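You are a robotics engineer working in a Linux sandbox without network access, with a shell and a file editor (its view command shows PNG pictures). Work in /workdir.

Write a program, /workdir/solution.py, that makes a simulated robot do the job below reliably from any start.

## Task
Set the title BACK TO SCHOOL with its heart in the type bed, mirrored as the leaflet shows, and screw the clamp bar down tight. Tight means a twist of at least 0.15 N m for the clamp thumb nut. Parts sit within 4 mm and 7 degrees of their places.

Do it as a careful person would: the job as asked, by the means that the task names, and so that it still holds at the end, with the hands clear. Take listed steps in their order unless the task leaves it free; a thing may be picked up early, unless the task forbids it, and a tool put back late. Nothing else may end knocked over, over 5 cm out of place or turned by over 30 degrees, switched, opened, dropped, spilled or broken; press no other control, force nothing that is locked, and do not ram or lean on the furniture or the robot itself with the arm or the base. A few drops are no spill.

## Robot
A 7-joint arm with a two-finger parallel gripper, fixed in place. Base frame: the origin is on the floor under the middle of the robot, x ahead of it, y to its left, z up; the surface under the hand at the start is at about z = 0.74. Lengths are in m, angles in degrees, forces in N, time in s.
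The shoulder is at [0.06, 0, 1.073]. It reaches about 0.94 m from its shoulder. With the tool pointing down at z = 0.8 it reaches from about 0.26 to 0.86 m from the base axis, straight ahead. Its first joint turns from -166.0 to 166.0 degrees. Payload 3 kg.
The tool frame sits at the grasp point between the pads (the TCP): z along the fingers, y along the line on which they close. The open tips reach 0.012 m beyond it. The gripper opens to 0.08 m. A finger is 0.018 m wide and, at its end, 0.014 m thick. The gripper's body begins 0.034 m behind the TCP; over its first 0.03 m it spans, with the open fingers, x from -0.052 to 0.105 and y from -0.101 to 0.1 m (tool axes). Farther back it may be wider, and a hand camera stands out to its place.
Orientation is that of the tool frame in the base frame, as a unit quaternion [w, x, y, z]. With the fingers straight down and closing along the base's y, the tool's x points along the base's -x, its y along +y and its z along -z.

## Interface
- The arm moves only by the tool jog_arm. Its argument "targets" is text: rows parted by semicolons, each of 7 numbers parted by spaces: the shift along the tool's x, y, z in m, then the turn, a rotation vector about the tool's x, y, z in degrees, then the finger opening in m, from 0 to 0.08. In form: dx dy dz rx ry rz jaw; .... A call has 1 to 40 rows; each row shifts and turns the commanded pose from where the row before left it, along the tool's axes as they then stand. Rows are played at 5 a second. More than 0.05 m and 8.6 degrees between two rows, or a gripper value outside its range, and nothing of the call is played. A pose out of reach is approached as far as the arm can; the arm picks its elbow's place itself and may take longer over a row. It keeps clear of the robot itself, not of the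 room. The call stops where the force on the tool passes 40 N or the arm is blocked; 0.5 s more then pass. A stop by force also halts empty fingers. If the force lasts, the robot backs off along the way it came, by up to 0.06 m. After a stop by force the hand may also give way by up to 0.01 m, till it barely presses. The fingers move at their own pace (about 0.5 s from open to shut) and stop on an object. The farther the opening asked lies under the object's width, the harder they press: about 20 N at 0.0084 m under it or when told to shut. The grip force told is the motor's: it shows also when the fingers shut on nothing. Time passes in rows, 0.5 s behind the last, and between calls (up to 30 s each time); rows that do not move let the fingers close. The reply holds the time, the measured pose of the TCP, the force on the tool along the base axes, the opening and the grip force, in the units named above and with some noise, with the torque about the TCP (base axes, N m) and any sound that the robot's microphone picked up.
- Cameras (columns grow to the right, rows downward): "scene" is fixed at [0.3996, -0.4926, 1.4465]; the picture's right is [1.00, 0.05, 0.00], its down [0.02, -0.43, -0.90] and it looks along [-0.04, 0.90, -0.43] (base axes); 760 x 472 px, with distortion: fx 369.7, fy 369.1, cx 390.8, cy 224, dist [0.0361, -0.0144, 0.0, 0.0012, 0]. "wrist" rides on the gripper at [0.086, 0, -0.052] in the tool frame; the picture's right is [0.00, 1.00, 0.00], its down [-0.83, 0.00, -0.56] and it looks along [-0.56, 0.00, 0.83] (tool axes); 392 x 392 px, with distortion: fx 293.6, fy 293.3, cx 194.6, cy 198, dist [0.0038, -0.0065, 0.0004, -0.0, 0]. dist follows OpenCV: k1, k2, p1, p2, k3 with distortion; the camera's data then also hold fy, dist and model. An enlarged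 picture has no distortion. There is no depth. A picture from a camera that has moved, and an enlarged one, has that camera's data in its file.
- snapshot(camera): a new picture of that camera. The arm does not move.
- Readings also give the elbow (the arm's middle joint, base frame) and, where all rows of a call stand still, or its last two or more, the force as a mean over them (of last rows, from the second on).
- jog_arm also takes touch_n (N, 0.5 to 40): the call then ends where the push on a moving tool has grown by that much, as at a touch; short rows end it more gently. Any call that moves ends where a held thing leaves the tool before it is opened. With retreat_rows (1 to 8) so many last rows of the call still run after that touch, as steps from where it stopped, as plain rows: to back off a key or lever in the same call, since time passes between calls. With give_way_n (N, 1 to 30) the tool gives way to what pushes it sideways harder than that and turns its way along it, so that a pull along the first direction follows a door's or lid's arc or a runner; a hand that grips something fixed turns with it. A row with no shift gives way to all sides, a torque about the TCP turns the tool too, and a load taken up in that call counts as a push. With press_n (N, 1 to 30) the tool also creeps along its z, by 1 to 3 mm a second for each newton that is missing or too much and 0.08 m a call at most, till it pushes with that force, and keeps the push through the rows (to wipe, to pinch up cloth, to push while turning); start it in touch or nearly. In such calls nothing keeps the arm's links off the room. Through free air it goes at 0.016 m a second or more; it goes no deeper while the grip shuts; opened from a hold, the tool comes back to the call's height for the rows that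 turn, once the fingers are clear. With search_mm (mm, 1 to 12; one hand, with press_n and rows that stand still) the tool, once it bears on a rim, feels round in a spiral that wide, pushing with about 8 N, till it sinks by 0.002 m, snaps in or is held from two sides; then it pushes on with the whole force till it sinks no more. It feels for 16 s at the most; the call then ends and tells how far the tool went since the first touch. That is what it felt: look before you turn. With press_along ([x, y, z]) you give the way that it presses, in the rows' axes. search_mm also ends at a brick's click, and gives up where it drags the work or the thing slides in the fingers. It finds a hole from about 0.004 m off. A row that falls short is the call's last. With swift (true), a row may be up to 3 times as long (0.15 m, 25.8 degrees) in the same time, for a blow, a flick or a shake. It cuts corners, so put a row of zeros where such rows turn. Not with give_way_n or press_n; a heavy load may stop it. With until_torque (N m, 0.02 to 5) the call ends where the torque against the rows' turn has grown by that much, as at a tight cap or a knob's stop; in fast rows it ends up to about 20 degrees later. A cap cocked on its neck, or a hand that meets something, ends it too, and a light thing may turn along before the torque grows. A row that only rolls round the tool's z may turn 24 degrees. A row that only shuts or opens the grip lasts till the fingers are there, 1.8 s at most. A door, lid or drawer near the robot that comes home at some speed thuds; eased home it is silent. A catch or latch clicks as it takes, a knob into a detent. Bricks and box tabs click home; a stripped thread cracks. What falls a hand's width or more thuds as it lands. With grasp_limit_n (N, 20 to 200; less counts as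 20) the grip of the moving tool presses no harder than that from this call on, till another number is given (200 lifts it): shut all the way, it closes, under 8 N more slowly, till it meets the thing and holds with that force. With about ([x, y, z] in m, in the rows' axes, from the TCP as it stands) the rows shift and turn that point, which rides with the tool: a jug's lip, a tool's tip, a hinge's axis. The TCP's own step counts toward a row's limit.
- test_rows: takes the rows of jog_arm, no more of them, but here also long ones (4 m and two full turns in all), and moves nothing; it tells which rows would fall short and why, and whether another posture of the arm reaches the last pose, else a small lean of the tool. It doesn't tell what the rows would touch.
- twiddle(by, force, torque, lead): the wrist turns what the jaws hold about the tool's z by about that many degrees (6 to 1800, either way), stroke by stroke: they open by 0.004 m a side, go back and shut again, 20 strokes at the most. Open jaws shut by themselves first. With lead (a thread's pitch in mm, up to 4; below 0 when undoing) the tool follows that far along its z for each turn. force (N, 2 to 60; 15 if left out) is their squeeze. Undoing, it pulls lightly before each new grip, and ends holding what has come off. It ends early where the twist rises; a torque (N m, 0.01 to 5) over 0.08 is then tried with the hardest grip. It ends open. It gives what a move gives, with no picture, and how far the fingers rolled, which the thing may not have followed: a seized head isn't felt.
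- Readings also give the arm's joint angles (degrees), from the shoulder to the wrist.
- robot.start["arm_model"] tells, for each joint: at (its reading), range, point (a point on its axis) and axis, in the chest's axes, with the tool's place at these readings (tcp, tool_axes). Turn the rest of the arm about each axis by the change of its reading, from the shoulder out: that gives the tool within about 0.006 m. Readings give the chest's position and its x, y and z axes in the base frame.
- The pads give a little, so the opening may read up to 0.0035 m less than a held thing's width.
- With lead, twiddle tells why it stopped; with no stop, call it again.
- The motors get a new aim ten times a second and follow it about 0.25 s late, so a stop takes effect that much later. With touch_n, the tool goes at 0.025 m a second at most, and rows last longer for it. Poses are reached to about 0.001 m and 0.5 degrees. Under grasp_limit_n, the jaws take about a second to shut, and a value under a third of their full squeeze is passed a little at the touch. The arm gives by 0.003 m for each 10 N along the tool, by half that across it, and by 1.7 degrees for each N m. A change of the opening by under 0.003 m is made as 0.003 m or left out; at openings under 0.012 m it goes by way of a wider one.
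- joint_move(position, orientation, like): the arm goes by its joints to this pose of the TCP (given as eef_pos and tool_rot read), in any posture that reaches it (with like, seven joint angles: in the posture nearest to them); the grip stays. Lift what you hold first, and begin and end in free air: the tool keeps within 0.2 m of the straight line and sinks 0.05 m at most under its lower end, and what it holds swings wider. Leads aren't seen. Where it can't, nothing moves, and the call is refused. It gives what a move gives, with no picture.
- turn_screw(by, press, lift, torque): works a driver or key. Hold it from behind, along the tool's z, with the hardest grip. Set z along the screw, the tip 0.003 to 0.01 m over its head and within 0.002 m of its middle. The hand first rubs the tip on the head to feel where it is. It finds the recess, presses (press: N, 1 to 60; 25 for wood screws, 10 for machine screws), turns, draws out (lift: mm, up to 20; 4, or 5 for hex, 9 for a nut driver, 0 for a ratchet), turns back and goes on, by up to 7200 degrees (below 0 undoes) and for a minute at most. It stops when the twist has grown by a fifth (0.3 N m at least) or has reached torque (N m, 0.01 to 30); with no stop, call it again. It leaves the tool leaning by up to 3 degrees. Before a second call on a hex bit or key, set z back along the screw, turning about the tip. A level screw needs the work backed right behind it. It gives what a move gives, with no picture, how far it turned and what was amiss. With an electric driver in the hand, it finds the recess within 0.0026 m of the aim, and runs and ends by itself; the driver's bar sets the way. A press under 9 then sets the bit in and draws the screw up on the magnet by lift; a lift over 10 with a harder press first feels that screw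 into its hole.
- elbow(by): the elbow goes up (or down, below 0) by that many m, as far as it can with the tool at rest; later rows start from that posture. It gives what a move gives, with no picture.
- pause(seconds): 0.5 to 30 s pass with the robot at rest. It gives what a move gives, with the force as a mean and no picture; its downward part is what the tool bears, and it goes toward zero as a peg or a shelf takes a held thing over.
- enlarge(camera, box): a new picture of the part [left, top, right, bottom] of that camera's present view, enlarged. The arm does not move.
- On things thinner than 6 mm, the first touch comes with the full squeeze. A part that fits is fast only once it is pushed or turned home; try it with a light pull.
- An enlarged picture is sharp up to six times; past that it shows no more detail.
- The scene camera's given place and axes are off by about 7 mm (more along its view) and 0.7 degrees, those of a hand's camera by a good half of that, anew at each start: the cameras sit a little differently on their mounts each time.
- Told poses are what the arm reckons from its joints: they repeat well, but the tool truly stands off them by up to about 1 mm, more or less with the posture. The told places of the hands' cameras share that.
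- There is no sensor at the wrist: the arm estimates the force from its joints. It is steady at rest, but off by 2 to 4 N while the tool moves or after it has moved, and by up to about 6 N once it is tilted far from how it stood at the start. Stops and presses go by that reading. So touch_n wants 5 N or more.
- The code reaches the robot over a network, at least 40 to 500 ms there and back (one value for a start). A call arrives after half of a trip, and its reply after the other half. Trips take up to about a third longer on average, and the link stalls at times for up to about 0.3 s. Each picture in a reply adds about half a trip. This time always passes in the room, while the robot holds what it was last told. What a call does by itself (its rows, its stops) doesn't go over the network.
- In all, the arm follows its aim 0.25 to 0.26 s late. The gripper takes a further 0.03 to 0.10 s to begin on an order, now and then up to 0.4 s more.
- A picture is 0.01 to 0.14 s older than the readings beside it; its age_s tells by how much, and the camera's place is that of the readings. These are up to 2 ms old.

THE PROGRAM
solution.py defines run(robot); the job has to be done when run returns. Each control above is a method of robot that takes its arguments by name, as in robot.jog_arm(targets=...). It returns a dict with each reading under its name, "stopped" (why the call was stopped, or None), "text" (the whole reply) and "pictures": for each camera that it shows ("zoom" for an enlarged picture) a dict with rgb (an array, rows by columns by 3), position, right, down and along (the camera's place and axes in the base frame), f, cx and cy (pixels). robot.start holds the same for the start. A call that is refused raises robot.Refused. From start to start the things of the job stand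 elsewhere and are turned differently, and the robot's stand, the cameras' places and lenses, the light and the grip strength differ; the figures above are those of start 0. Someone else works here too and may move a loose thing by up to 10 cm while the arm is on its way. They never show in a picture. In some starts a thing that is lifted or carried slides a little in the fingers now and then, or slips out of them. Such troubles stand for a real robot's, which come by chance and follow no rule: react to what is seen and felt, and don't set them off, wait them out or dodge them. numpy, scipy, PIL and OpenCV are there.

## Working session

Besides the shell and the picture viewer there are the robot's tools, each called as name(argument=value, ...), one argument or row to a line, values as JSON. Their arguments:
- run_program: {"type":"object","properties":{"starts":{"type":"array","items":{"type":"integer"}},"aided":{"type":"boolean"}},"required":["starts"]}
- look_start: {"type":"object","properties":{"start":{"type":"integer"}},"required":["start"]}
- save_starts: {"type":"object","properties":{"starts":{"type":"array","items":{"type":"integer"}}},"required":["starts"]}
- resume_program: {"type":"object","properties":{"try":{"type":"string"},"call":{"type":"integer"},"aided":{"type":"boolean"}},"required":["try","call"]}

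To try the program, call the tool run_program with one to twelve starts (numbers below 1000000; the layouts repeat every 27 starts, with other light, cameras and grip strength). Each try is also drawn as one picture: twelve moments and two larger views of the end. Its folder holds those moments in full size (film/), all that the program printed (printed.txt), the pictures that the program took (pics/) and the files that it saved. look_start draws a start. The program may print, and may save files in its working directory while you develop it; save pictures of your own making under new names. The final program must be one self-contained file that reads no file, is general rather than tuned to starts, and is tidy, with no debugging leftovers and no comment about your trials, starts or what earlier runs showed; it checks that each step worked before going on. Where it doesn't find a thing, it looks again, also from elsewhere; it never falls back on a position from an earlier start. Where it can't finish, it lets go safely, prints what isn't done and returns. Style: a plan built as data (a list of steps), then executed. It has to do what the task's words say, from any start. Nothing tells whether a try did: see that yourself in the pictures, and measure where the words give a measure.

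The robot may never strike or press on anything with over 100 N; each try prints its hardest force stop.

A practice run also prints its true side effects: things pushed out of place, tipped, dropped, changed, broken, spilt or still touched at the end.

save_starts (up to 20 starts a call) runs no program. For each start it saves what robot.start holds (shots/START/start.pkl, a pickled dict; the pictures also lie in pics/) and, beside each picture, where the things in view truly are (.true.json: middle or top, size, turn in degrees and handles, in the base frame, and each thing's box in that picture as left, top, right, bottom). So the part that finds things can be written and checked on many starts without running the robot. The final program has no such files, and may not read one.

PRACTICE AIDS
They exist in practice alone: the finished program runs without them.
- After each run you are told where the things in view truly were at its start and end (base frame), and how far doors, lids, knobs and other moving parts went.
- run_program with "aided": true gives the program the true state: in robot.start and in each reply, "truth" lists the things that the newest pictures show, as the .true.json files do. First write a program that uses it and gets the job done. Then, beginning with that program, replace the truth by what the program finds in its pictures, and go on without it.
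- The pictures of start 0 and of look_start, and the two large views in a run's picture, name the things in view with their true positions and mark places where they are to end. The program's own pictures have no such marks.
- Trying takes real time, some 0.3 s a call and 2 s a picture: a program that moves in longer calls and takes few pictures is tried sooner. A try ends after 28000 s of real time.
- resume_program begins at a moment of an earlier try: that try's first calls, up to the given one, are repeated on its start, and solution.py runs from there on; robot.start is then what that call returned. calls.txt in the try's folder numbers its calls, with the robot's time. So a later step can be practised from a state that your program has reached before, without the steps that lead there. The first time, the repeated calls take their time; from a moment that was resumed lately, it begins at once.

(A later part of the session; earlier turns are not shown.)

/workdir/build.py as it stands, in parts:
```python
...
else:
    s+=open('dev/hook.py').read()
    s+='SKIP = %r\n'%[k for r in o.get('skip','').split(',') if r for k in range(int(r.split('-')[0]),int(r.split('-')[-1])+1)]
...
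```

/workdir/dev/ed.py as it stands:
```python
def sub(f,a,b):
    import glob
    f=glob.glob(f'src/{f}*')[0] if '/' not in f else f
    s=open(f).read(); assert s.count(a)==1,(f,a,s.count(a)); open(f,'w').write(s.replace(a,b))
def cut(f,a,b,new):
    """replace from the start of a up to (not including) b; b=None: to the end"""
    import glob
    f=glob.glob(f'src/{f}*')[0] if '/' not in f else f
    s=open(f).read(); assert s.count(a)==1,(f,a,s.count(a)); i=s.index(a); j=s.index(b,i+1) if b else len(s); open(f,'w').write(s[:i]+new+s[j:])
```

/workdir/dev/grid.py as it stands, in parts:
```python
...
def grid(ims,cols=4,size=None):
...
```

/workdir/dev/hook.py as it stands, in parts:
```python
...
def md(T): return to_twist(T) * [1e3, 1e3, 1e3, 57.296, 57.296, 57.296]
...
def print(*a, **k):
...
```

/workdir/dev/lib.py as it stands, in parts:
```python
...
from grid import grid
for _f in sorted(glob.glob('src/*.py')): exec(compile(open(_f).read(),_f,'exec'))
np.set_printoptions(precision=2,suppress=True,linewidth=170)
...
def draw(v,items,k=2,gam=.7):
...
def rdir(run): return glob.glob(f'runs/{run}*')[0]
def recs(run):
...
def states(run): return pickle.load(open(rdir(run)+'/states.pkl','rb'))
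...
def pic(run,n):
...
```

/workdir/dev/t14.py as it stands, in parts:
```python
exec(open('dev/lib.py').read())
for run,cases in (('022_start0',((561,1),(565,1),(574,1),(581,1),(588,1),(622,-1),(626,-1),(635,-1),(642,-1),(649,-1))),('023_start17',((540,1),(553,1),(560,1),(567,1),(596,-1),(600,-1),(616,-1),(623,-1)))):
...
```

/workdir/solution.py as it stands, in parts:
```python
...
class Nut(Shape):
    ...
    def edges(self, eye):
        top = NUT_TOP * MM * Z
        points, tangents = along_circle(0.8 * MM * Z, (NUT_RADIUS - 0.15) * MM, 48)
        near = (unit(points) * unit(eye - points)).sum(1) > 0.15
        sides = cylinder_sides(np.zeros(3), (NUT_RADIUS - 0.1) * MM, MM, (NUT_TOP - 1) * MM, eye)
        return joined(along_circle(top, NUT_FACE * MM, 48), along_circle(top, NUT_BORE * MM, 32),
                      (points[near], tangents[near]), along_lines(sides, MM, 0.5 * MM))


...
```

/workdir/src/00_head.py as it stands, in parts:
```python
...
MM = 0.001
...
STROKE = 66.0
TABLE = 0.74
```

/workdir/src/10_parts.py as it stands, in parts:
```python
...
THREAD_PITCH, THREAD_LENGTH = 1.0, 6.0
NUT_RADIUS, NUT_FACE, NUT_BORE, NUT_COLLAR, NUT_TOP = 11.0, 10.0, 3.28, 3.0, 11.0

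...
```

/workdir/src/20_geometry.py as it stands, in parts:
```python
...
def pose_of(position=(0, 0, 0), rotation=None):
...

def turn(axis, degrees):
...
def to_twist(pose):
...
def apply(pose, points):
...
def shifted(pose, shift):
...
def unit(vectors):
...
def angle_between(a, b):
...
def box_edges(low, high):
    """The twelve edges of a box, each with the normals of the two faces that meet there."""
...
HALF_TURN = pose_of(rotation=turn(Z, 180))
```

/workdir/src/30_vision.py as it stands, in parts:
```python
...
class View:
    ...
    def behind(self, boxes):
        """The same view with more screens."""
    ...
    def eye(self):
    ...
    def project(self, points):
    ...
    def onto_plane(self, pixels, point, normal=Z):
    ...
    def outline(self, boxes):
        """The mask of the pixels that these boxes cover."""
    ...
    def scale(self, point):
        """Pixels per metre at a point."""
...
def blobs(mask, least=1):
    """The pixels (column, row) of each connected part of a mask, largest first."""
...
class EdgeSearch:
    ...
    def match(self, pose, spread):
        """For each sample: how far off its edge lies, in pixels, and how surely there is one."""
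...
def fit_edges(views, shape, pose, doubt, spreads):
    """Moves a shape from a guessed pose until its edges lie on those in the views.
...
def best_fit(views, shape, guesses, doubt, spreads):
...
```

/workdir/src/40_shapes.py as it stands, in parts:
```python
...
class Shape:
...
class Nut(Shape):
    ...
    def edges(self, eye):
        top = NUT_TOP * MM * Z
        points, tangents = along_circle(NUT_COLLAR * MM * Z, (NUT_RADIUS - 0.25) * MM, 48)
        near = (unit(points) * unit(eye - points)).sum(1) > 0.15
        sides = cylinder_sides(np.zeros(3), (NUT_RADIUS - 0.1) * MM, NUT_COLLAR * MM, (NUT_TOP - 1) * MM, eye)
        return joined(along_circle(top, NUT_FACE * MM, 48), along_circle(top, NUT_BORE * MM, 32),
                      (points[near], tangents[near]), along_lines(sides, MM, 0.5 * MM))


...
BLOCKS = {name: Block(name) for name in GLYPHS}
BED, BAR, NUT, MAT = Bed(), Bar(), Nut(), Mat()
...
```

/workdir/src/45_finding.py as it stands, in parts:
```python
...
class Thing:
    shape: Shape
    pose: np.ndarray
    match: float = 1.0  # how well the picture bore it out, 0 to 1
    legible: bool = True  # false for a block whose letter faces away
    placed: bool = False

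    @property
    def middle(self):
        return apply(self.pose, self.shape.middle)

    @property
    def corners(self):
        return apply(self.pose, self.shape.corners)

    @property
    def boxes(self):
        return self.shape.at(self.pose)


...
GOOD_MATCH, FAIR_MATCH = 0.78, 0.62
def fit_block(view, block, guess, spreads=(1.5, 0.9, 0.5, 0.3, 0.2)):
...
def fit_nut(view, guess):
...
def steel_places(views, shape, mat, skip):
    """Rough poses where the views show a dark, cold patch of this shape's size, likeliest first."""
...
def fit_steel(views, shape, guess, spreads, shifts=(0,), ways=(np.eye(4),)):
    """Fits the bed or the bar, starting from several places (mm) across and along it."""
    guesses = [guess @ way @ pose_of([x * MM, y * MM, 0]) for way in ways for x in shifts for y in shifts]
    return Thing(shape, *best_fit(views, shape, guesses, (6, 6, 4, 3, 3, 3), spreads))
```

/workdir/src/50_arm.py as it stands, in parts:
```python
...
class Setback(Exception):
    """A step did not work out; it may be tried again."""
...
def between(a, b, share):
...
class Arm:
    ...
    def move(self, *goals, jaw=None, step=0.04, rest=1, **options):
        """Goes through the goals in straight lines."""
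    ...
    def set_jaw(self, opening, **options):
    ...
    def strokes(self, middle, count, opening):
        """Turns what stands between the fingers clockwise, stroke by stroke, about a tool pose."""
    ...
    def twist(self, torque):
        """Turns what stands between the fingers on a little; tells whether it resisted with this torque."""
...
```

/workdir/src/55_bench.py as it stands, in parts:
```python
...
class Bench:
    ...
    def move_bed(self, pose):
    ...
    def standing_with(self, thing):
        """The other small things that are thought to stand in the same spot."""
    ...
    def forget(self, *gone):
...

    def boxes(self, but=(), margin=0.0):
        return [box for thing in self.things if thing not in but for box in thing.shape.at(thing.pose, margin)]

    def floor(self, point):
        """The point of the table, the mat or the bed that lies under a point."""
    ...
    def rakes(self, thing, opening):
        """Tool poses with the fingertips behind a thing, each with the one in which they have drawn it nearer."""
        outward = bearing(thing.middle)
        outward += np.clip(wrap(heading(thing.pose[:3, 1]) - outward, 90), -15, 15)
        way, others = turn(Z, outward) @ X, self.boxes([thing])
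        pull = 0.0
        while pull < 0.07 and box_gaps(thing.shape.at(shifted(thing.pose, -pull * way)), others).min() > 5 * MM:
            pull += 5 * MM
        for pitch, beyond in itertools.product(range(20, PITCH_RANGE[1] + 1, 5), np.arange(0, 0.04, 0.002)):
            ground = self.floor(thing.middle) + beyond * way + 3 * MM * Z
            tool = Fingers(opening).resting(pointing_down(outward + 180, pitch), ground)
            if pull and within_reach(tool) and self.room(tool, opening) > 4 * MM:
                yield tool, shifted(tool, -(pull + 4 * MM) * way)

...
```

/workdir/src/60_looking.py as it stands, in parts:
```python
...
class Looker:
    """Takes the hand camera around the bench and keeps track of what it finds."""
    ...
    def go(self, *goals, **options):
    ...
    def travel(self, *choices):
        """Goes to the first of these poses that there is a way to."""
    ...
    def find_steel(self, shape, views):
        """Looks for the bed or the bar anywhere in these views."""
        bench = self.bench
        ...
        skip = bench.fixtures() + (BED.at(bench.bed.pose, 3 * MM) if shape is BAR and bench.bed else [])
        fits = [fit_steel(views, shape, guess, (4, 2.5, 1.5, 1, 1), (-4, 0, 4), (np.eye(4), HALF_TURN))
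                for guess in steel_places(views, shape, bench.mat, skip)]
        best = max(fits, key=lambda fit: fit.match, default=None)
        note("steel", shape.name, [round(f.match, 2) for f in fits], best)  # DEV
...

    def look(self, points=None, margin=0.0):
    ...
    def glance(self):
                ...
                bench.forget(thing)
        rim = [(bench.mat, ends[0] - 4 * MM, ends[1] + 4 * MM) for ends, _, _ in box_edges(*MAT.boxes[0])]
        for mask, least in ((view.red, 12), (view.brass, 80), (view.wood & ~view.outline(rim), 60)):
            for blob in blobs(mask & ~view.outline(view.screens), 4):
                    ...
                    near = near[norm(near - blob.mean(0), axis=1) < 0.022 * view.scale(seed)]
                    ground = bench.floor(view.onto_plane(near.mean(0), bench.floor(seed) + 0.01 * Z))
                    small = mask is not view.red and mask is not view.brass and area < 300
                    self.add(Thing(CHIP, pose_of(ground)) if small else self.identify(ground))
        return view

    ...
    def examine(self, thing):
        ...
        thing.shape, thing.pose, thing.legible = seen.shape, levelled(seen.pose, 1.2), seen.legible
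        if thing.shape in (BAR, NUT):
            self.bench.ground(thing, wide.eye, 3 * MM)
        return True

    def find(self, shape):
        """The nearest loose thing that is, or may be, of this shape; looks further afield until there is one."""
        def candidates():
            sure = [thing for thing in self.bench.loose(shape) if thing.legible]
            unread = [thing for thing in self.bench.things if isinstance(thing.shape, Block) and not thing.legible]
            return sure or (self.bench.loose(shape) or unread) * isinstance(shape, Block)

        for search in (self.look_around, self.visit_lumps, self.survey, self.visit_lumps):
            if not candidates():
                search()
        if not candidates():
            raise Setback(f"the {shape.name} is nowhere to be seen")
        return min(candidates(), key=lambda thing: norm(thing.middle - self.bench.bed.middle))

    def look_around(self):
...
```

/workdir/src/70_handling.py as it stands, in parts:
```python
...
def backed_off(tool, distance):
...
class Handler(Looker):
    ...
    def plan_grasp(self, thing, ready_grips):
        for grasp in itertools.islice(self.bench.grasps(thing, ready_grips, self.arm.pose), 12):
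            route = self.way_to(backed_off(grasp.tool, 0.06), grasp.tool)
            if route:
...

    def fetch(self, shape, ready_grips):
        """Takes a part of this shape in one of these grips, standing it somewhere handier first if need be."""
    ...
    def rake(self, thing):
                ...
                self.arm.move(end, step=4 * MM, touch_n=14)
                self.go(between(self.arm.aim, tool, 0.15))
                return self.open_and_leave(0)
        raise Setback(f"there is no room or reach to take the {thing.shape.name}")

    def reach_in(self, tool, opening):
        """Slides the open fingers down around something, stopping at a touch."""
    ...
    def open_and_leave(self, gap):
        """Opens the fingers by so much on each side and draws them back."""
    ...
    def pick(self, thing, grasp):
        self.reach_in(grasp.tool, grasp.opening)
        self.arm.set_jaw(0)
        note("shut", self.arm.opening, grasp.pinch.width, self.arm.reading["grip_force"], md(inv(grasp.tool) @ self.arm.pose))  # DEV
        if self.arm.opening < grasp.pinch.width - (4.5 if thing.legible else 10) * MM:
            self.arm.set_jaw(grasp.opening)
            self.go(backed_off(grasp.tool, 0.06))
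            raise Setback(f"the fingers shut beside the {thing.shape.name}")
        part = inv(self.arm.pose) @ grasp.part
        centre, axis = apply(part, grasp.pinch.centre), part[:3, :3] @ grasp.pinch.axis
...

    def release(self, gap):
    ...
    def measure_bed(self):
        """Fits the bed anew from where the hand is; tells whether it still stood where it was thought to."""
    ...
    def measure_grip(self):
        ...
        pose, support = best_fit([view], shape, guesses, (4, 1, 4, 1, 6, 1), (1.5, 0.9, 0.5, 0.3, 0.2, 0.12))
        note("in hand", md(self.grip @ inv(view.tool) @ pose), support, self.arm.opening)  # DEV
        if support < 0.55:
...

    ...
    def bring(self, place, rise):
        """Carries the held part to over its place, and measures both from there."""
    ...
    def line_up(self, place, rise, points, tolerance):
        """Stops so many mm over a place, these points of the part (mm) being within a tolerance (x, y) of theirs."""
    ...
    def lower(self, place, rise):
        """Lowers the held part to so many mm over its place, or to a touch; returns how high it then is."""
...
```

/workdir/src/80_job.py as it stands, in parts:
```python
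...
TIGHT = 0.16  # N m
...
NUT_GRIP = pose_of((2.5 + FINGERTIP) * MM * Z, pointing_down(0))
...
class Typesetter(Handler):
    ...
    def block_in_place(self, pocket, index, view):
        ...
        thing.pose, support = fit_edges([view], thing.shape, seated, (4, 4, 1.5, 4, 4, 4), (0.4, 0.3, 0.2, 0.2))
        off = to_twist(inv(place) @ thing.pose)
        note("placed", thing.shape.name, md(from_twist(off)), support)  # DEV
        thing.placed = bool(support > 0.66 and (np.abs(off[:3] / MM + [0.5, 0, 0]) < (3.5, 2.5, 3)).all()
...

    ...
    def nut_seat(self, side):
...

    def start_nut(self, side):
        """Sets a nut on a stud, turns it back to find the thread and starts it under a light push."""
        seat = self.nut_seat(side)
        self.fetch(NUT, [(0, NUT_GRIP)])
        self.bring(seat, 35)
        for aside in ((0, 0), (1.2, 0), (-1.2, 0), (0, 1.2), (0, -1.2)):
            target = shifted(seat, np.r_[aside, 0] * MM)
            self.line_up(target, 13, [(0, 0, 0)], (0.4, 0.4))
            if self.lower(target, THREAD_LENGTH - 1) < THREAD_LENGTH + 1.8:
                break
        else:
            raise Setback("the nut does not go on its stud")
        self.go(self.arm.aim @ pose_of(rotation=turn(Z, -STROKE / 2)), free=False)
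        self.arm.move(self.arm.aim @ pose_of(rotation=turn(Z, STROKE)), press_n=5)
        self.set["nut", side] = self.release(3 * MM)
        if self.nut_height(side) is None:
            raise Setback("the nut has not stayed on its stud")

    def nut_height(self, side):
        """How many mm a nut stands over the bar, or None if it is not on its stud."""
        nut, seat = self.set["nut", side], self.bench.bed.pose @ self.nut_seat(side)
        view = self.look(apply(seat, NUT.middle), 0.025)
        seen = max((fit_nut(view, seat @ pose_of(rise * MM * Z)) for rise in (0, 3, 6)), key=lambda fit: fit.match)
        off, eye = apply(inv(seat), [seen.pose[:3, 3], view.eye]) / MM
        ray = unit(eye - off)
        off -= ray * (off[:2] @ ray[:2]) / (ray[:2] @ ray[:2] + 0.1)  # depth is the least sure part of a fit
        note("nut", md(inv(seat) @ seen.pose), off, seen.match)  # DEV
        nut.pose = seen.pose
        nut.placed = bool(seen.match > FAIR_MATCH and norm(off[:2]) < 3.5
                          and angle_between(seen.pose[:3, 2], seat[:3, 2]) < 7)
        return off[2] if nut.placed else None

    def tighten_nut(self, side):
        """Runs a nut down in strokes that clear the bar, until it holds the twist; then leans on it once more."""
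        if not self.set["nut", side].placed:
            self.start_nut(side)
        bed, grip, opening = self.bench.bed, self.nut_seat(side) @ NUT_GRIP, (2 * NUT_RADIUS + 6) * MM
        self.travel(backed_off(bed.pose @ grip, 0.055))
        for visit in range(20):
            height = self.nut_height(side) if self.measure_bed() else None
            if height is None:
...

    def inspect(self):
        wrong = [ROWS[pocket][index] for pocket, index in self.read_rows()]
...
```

```bash
cd /workdir && python3 - <<'E'
exec(open('dev/ed.py').read())
sub('10','11.0, 10.0, 3.28, 3.0, 11.0','11.0, 10.09, 3.3, 3.0, 11.0')
sub('40','(NUT_RADIUS - 0.25) * MM, 48','(NUT_RADIUS - 0.15) * MM, 48')
sub('40','(NUT_RADIUS - 0.1) * MM, NUT_COLLAR','NUT_RADIUS * MM, NUT_COLLAR')
# rests
import re,glob
for f in glob.glob('src/*.py')+['dev/hook.py','dev/lib.py']:
    s=open(f).read(); open(f,'w').write(re.sub(r'\bCHIP\b','REST',s))
sub('40','REST, LUMP = Shape([((-9, -9, 0), (9, 9, 9))]), Shape([((-17, -17, 0), (17, 17, 26))])','''REST = Shape([((-4.5, -9.5, 0), (4.5, 9.5, 8.5))])  # one of the wooden rests of the bar, square to the mat
LUMP = Shape([((-17, -17, 0), (17, 17, 26))])  # anything that has not been recognised''')
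sub('60','Thing(REST, pose_of(ground)) if small','Thing(REST, pose_of(ground, bench.mat[:3, :3])) if small')
sub('60','''                    ground = bench.floor(view.onto_plane(near.mean(0), bench.floor(seed) + 0.01 * Z))
                    small = mask is not view.red and mask is not view.brass and area < 300
''','''                    small = mask is not view.red and mask is not view.brass and area < 300
                    ground = bench.floor(view.onto_plane(near.mean(0), bench.floor(seed) + (10 - 6 * small) * MM * Z))
''')
sub('60','''        if thing.shape in (BAR, NUT):
            self.bench.ground(thing, wide.eye, 3 * MM)
        return True
''','''        if thing.shape in (BAR, NUT):
            self.bench.ground(thing, wide.eye, 3 * MM)
        if thing.shape is not BAR:
            self.find_rests(view, thing)
        return True

    def find_rests(self, view, thing):
        """Enters the wooden rests that stand so near a thing that only a close-up tells them from it."""
        bench = self.bench
        known = view.outline(bench.boxes([thing], 4 * MM) + view.screens + bench.mat_rim()).astype(np.uint8)
        cv2.fillConvexPoly(known, cv2.convexHull(view.project(thing.corners).astype(np.int32)), 1)
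        brush = np.ones((int(2.5 * MM * view.scale(thing.middle)) | 1,) * 2, np.uint8)
        wood = cv2.morphologyEx((view.wood & (view.redness > 0.05) & (known == 0)).astype(np.uint8), cv2.MORPH_OPEN, brush)
        for blob in blobs(wood, 25 * (view.scale(thing.middle) * MM) ** 2):
            ground = bench.floor(view.onto_plane(blob.mean(0), bench.floor(thing.middle) + 6 * MM * Z))
            note("rest beside", thing, ground * 1000)  # DEV
            bench.things.append(Thing(REST, pose_of(ground, bench.mat[:3, :3])))
''')
sub('60','''        rim = [(bench.mat, ends[0] - 4 * MM, ends[1] + 4 * MM) for ends, _, _ in box_edges(*MAT.boxes[0])]
''','')
sub('60','~view.outline(rim), 60','~view.outline(bench.mat_rim()), 60')
sub('55','    def boxes(self, but','''    def mat_rim(self):
        return [(self.mat, ends[0] - 4 * MM, ends[1] + 4 * MM) for ends, _, _ in box_edges(*MAT.boxes[0])]

    def boxes(self, but''')
# bar: no roll
sub('45','best_fit(views, shape, guesses, (6, 6, 4, 3, 3, 3), spreads)','best_fit(views, shape, guesses, (6, 6, 4, 3 if shape is BED else 0.01, 3, 3), spreads)')
# bed flip
sub('60','''        fits = [fit_steel(views, shape, guess, (4, 2.5, 1.5, 1, 1), (-4, 0, 4), (np.eye(4), HALF_TURN))
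                for guess in steel_places(views, shape, bench.mat, skip)]
''','''        guesses = [guess @ way for guess in steel_places(views, shape, bench.mat, skip) for way in BAR.twins]
        if shape is BED and any(thing.placed for thing in bench.things):
            guesses = [guess for guess in guesses + [bench.bed.pose] if guess[:3, 0] @ bench.bed.pose[:3, 0] > 0]
        fits = [fit_steel(views, shape, guess, (4, 2.5, 1.5, 1, 1), (-4, 0, 4)) for guess in guesses]
''')
# snags
sub('45','    placed: bool = False\n','    placed: bool = False\n    snag: tuple = (0, 0, 0)  # the line along which the fingers last failed to take it\n')
sub('70','''        for grasp in itertools.islice(self.bench.grasps(thing, ready_grips, self.arm.pose), 12):
''','''        grasps = itertools.islice(self.bench.grasps(thing, ready_grips, self.arm.pose), 12)
        if np.any(thing.snag):
            grasps = sorted(grasps, key=lambda grasp: abs(grasp.tool[:3, 1] @ thing.snag) > 0.6)
        for grasp in grasps:
''')
sub('70','''        self.reach_in(grasp.tool, grasp.opening)
''','''        thing.snag = grasp.tool[:3, 1]
        self.reach_in(grasp.tool, grasp.opening)
''')
sub('70','''        if self.arm.opening < grasp.pinch.width - (4.5 if thing.legible else 10) * MM:
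''','''        excess = (self.arm.opening - grasp.pinch.width) / MM
        if excess < (-4.5 if thing.legible else -10) or (grasp.ready and excess > 2):
''')
sub('70','''the fingers shut beside the {thing.shape.name}")
''','''the fingers did not shut on the {thing.shape.name}")
        thing.snag = Thing.snag
''')
# in-hand bar
sub('70','''        note("in hand",''','''        slip = to_twist(self.grip @ inv(view.tool) @ pose)
        if shape is BAR and abs(slip[2]) < 6 * MM and abs(slip[4]) < np.radians(3):  # less is not told by its width
            pose, _ = fit_edges([view], BAR, guesses[0], (4, 1, 0.01, 0.01, 0.001, 1), (1.5, 0.9, 0.5, 0.3))
        note("in hand",''')
sub('70','''                self.go(between(self.arm.aim, tool, 0.15))
''','''                drawn = (self.arm.pose - tool)[:3, 3] * [1, 1, 0]
                thing.pose = shifted(thing.pose, unit(drawn) * max(0.0, norm(drawn) - 9 * MM))
                self.go(between(self.arm.aim, tool, 0.15))
''')
sub('55','-(pull + 4 * MM) * way','-(pull + 8 * MM) * way')
sub('80','''        off = to_twist(inv(place) @ thing.pose)
''','''        sight = place[:3, 3] - view.eye
        blur = 0.06 * sight @ sight  # depth is the least sure part of a fit
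        depth = np.clip((thing.pose - place)[:3, 3] @ unit(sight), -blur, blur)
        thing.pose = shifted(thing.pose, -depth * unit(sight))
        off = to_twist(inv(place) @ thing.pose)
'''.replace('(thing.pose - place)','(thing.pose - seated)'))
cut('80','    def start_nut','    def inspect','''    def start_nut(self, side):
        """Sets a nut on a stud and starts it on the thread."""
        seat, bed = self.nut_seat(side), self.bench.bed
        self.fetch(NUT, [(0, NUT_GRIP)])
        self.bring(seat, 35)
        stud = self.look(apply(bed.pose @ seat, 7 * MM * Z), 0.012).behind(self.set["bar"].boxes)
        pose, _ = fit_edges([stud], BED, bed.pose, (2, 2, 0.01, 0.001, 0.001, 0.001), (1, 0.6, 0.3, 0.2))
        note("stud", md(inv(bed.pose) @ pose), _)  # DEV
        self.bench.move_bed(pose)
        for aside in sorted(itertools.product((0, 1.1, -1.1, 2.2, -2.2), (0, 1.2, -1.2)), key=norm):
            target = shifted(seat, np.r_[aside, 0] * MM)
            self.line_up(target, 13, [(0, 0, 0)], (0.4, 0.4))
            if self.lower(target, THREAD_LENGTH - 1) < THREAD_LENGTH + 2:
                break
        else:
            raise Setback("the nut does not go on its stud")
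        self.catch_thread()
        self.set["nut", side] = self.release(3 * MM)
        if self.nut_height(side) is None:
            raise Setback("the nut has not stayed on its stud")

    def catch_thread(self):
        """Turns the nut in the fingers back to find the thread, then on under a light push."""
        self.go(self.arm.aim @ pose_of(rotation=turn(Z, -STROKE / 2)), free=False)
        self.arm.move(self.arm.aim @ pose_of(rotation=turn(Z, STROKE)), press_n=5)

    def nut_height(self, side):
        """How many mm a nut stands over the bar, or None if it is not on its stud."""
        nut, seat = self.set["nut", side], self.bench.bed.pose @ self.nut_seat(side)
        view = self.look(apply(seat, NUT.middle), 0.025)
        seen = max((fit_nut(view, seat @ pose_of(rise * MM * Z)) for rise in (0, 3, 6)), key=lambda fit: fit.match)
        off = (inv(seat) @ seen.pose)[:3, 3] / MM
        note("nut", md(inv(seat) @ seen.pose), seen.match)  # DEV
        nut.pose = seen.pose
        nut.placed = bool(seen.match > FAIR_MATCH and norm(off[:2]) < 4
                          and angle_between(seen.pose[:3, 2], seat[:3, 2]) < 7)
        return off[2] if nut.placed else None

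    def tighten_nut(self, side):
        """Runs a nut down in strokes that clear the bar, until it has held the twist twice."""
        if not self.set["nut", side].placed:
            self.start_nut(side)
        bed, grip, opening = self.bench.bed, self.nut_seat(side) @ NUT_GRIP, (2 * NUT_RADIUS + 6) * MM
        self.travel(backed_off(bed.pose @ grip, 0.055))
        height, holds = np.inf, 0
        for visit in range(12):
            before, height = height, self.nut_height(side) if self.measure_bed() else None
            if height is None:
                raise Setback("the nut is not under the hand")
            middle = bed.pose @ grip
            middle[:2, 3] = self.set["nut", side].pose[:2, 3]
            if not visit:
                self.reach_in(middle, opening + 4 * MM)
            stuck = height > before - 0.35
            if stuck and height > THREAD_LENGTH / 2:
                self.go(middle, free=False)
                self.arm.set_jaw(0)
                self.catch_thread()
                self.arm.set_jaw(opening)
            elif stuck or height < 0.8:
                holds = holds + 1 if self.arm.twist(TIGHT) else 0
            count = 3 if holds else int(np.clip(height / THREAD_PITCH * 360 / STROKE + 2, 4, 12))
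            if self.arm.strokes(middle, count, opening):
                self.open_and_leave(3 * MM)
                raise Setback("the fingers met something while turning the nut")
            self.go(middle @ pose_of(rotation=turn(Z, -15)), free=False)
            if holds == 2:
                return self.open_and_leave(2 * MM)
        self.open_and_leave(2 * MM)
        raise Setback("the nut does not come tight")

''')
E
python3 dev/t14.py | tail -12; cat > dev/t16.py <<'E'
exec(open('dev/lib.py').read())
import re
def note(*a):
    if a[0]=='rest beside': print('   REST',a[2])
for run in ('022_start0','023_start17','021_start17','021_start24','021_start0'):
    S=states(run); R=recs(run); cnt=0
    for l in open(rdir(run)+'/notes.txt'):
        m=re.match(r'#(\d+) ===== (\d+)',l)
        if m: k=int(m[2])
        m=re.match(r'#(\d+) examine (\w+)@\[(.*?)\] yaw (\S+) tilt (\S+)',l)
        if m and m[2]!='bar' and float(m[5])<5:
            n=int(m[1]); b=bench(S[k]); v=pic(run,n); sh=NUT if m[2]=='nut' else BLOCKS[m[2]]; c=np.array(m[3].split(),float)*MM
            T=pose_of(c,turn(Z,float(m[4])))@pose_of(-sh.middle); t=fit_nut(v,T) if sh is NUT else fit_block(v,sh,T,(.5,.3))
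            b.forget(*b.standing_with(t)); b.things.append(t); L=Looker.__new__(Looker); L.bench=b; k0=len(b.things); L.find_rests(v,t); cnt+=1
            if len(b.things)>k0: print(run,n,m[2],c*1e3)
    print(run,cnt)
E
python3 dev/t16.py
```

```text
567 [ 1.8   0.18  0.49  0.05 -0.29 -0.  ] 0.92
596 [ 0.19  0.46  6.46 -0.44 -0.25  0.  ] 0.91
600 [ 0.2   0.7   6.25 -0.04 -0.24  0.  ] 0.91
616 [ 0.55  0.51  1.98 -0.02 -0.39 -0.  ] 0.91
623 [ 0.47  0.16  0.61 -0.04 -0.42  0.  ] 0.91
524 [542.29 622.01 751.25] 0.9922363806345893 0.9179424
522 [765.14 -33.83 750.72] 0.6489355537828256 0.8956353
578 [774.35  35.81 751.25] 0.8070126214663339 0.906095
553 [ 0.   -0.07  0.23  0.04  0.7   0.  ] 0.8460089814659761
608 [-0.58 -0.03 -0.44  0.21  0.77  0.  ] 0.8451561783215549
532 [-1.17  0.07 -0.35  0.18  0.45  0.  ] 0.8502114051484491
587 [0.1  0.04 0.44 0.2  0.32 0.  ] 0.8576874556070431
   REST [530.3  629.16 746.  ]
022_start0 524 nut [543.2 623.2 749.2]
022_start0 3
023_start17 2
021_start17 17
   REST [526.3  499.94 740.  ]
   REST [521.83 513.44 740.  ]
021_start24 169 K [550.6 517.9 752.2]
021_start24 13
   REST [629.59 528.43 746.  ]
021_start0 111 C [638.9 551.8 758.5]
021_start0 20
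```

```bash
cd /workdir && python3 - <<'E'
exec(open('dev/lib.py').read())
ims=[]
for run,n in (('021_start24',169),('021_start0',111),('022_start0',524)):
    v=pic(run,n); ims.append(draw(v,[],1)); 
for run,n in (('021_start24',169),('021_start0',111),('022_start0',524)):
    v=pic(run,n); ims.append(np.dstack([v.wood*255,np.clip(v.warmth*400,0,255),np.clip(v.redness*800,0,255)]).astype('u1'))
cv2.imwrite('v/a.png',grid(ims,3))
E
```

```text
(no output)
```

View /workdir/v/a.png

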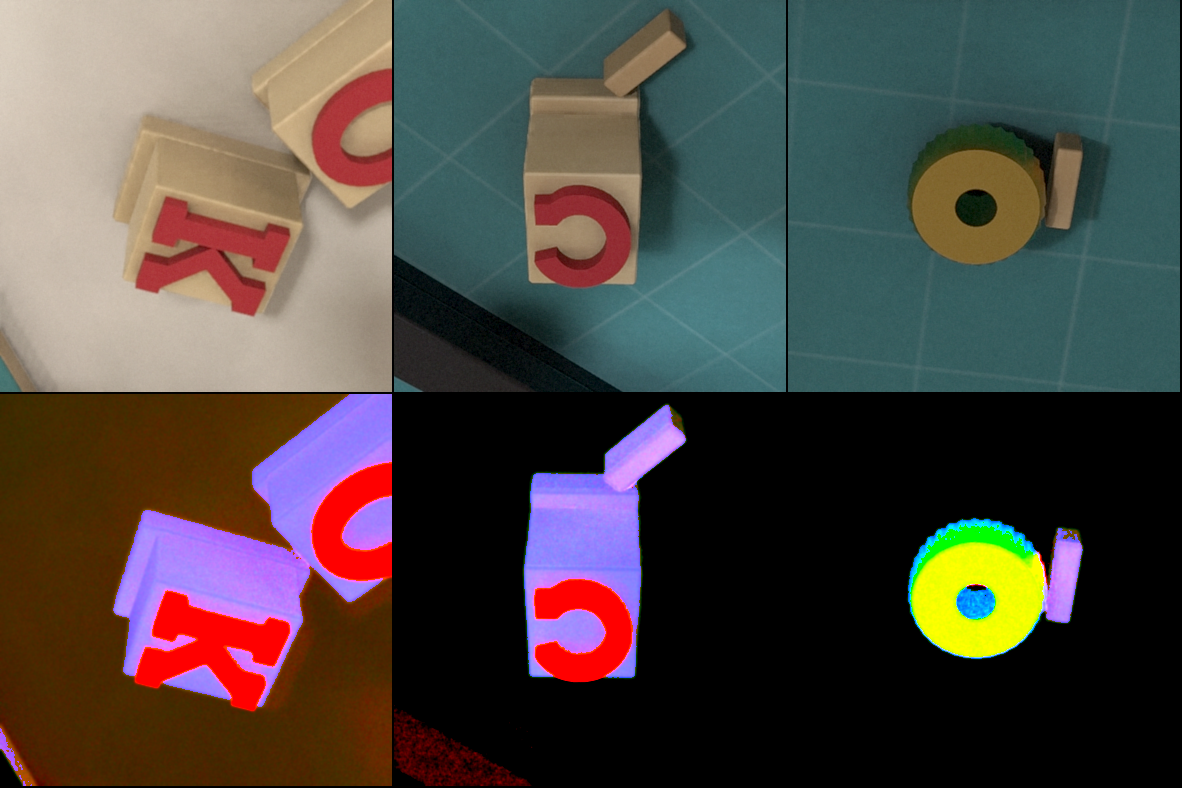

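```bash
cd /workdir && python3 - <<'E'
exec(open('dev/ed.py').read())
cut('60','        brush = np.ones((int(2.5','    def find(self','''        pixel = view.scale(thing.middle) * MM
        warm = ((view.wood | view.red) & (view.redness > 0.05) & (known == 0)).astype(np.uint8)
        for blob in blobs(cv2.morphologyEx(warm, cv2.MORPH_OPEN, np.ones((int(2.5 * pixel) | 1,) * 2)), 25 * pixel**2):
            ground = bench.floor(view.onto_plane(blob.mean(0), bench.floor(thing.middle) + 6 * MM * Z))
            if ground[2] > TABLE and len(blob) < 300 * pixel**2 and not view.red[blob[:, 1], blob[:, 0]].any():
                note("rest beside", thing, ground * 1000)  # DEV
                bench.things.append(Thing(REST, pose_of(ground, bench.mat[:3, :3])))

''')
E
python3 dev/t16.py && python3 build.py
```

```text
   REST [530.3  629.16 746.  ]
022_start0 524 nut [543.2 623.2 749.2]
022_start0 3
023_start17 2
021_start17 17
021_start24 13
   REST [629.59 528.43 746.  ]
021_start0 111 C [638.9 551.8 758.5]
021_start0 20
1960 lines
```

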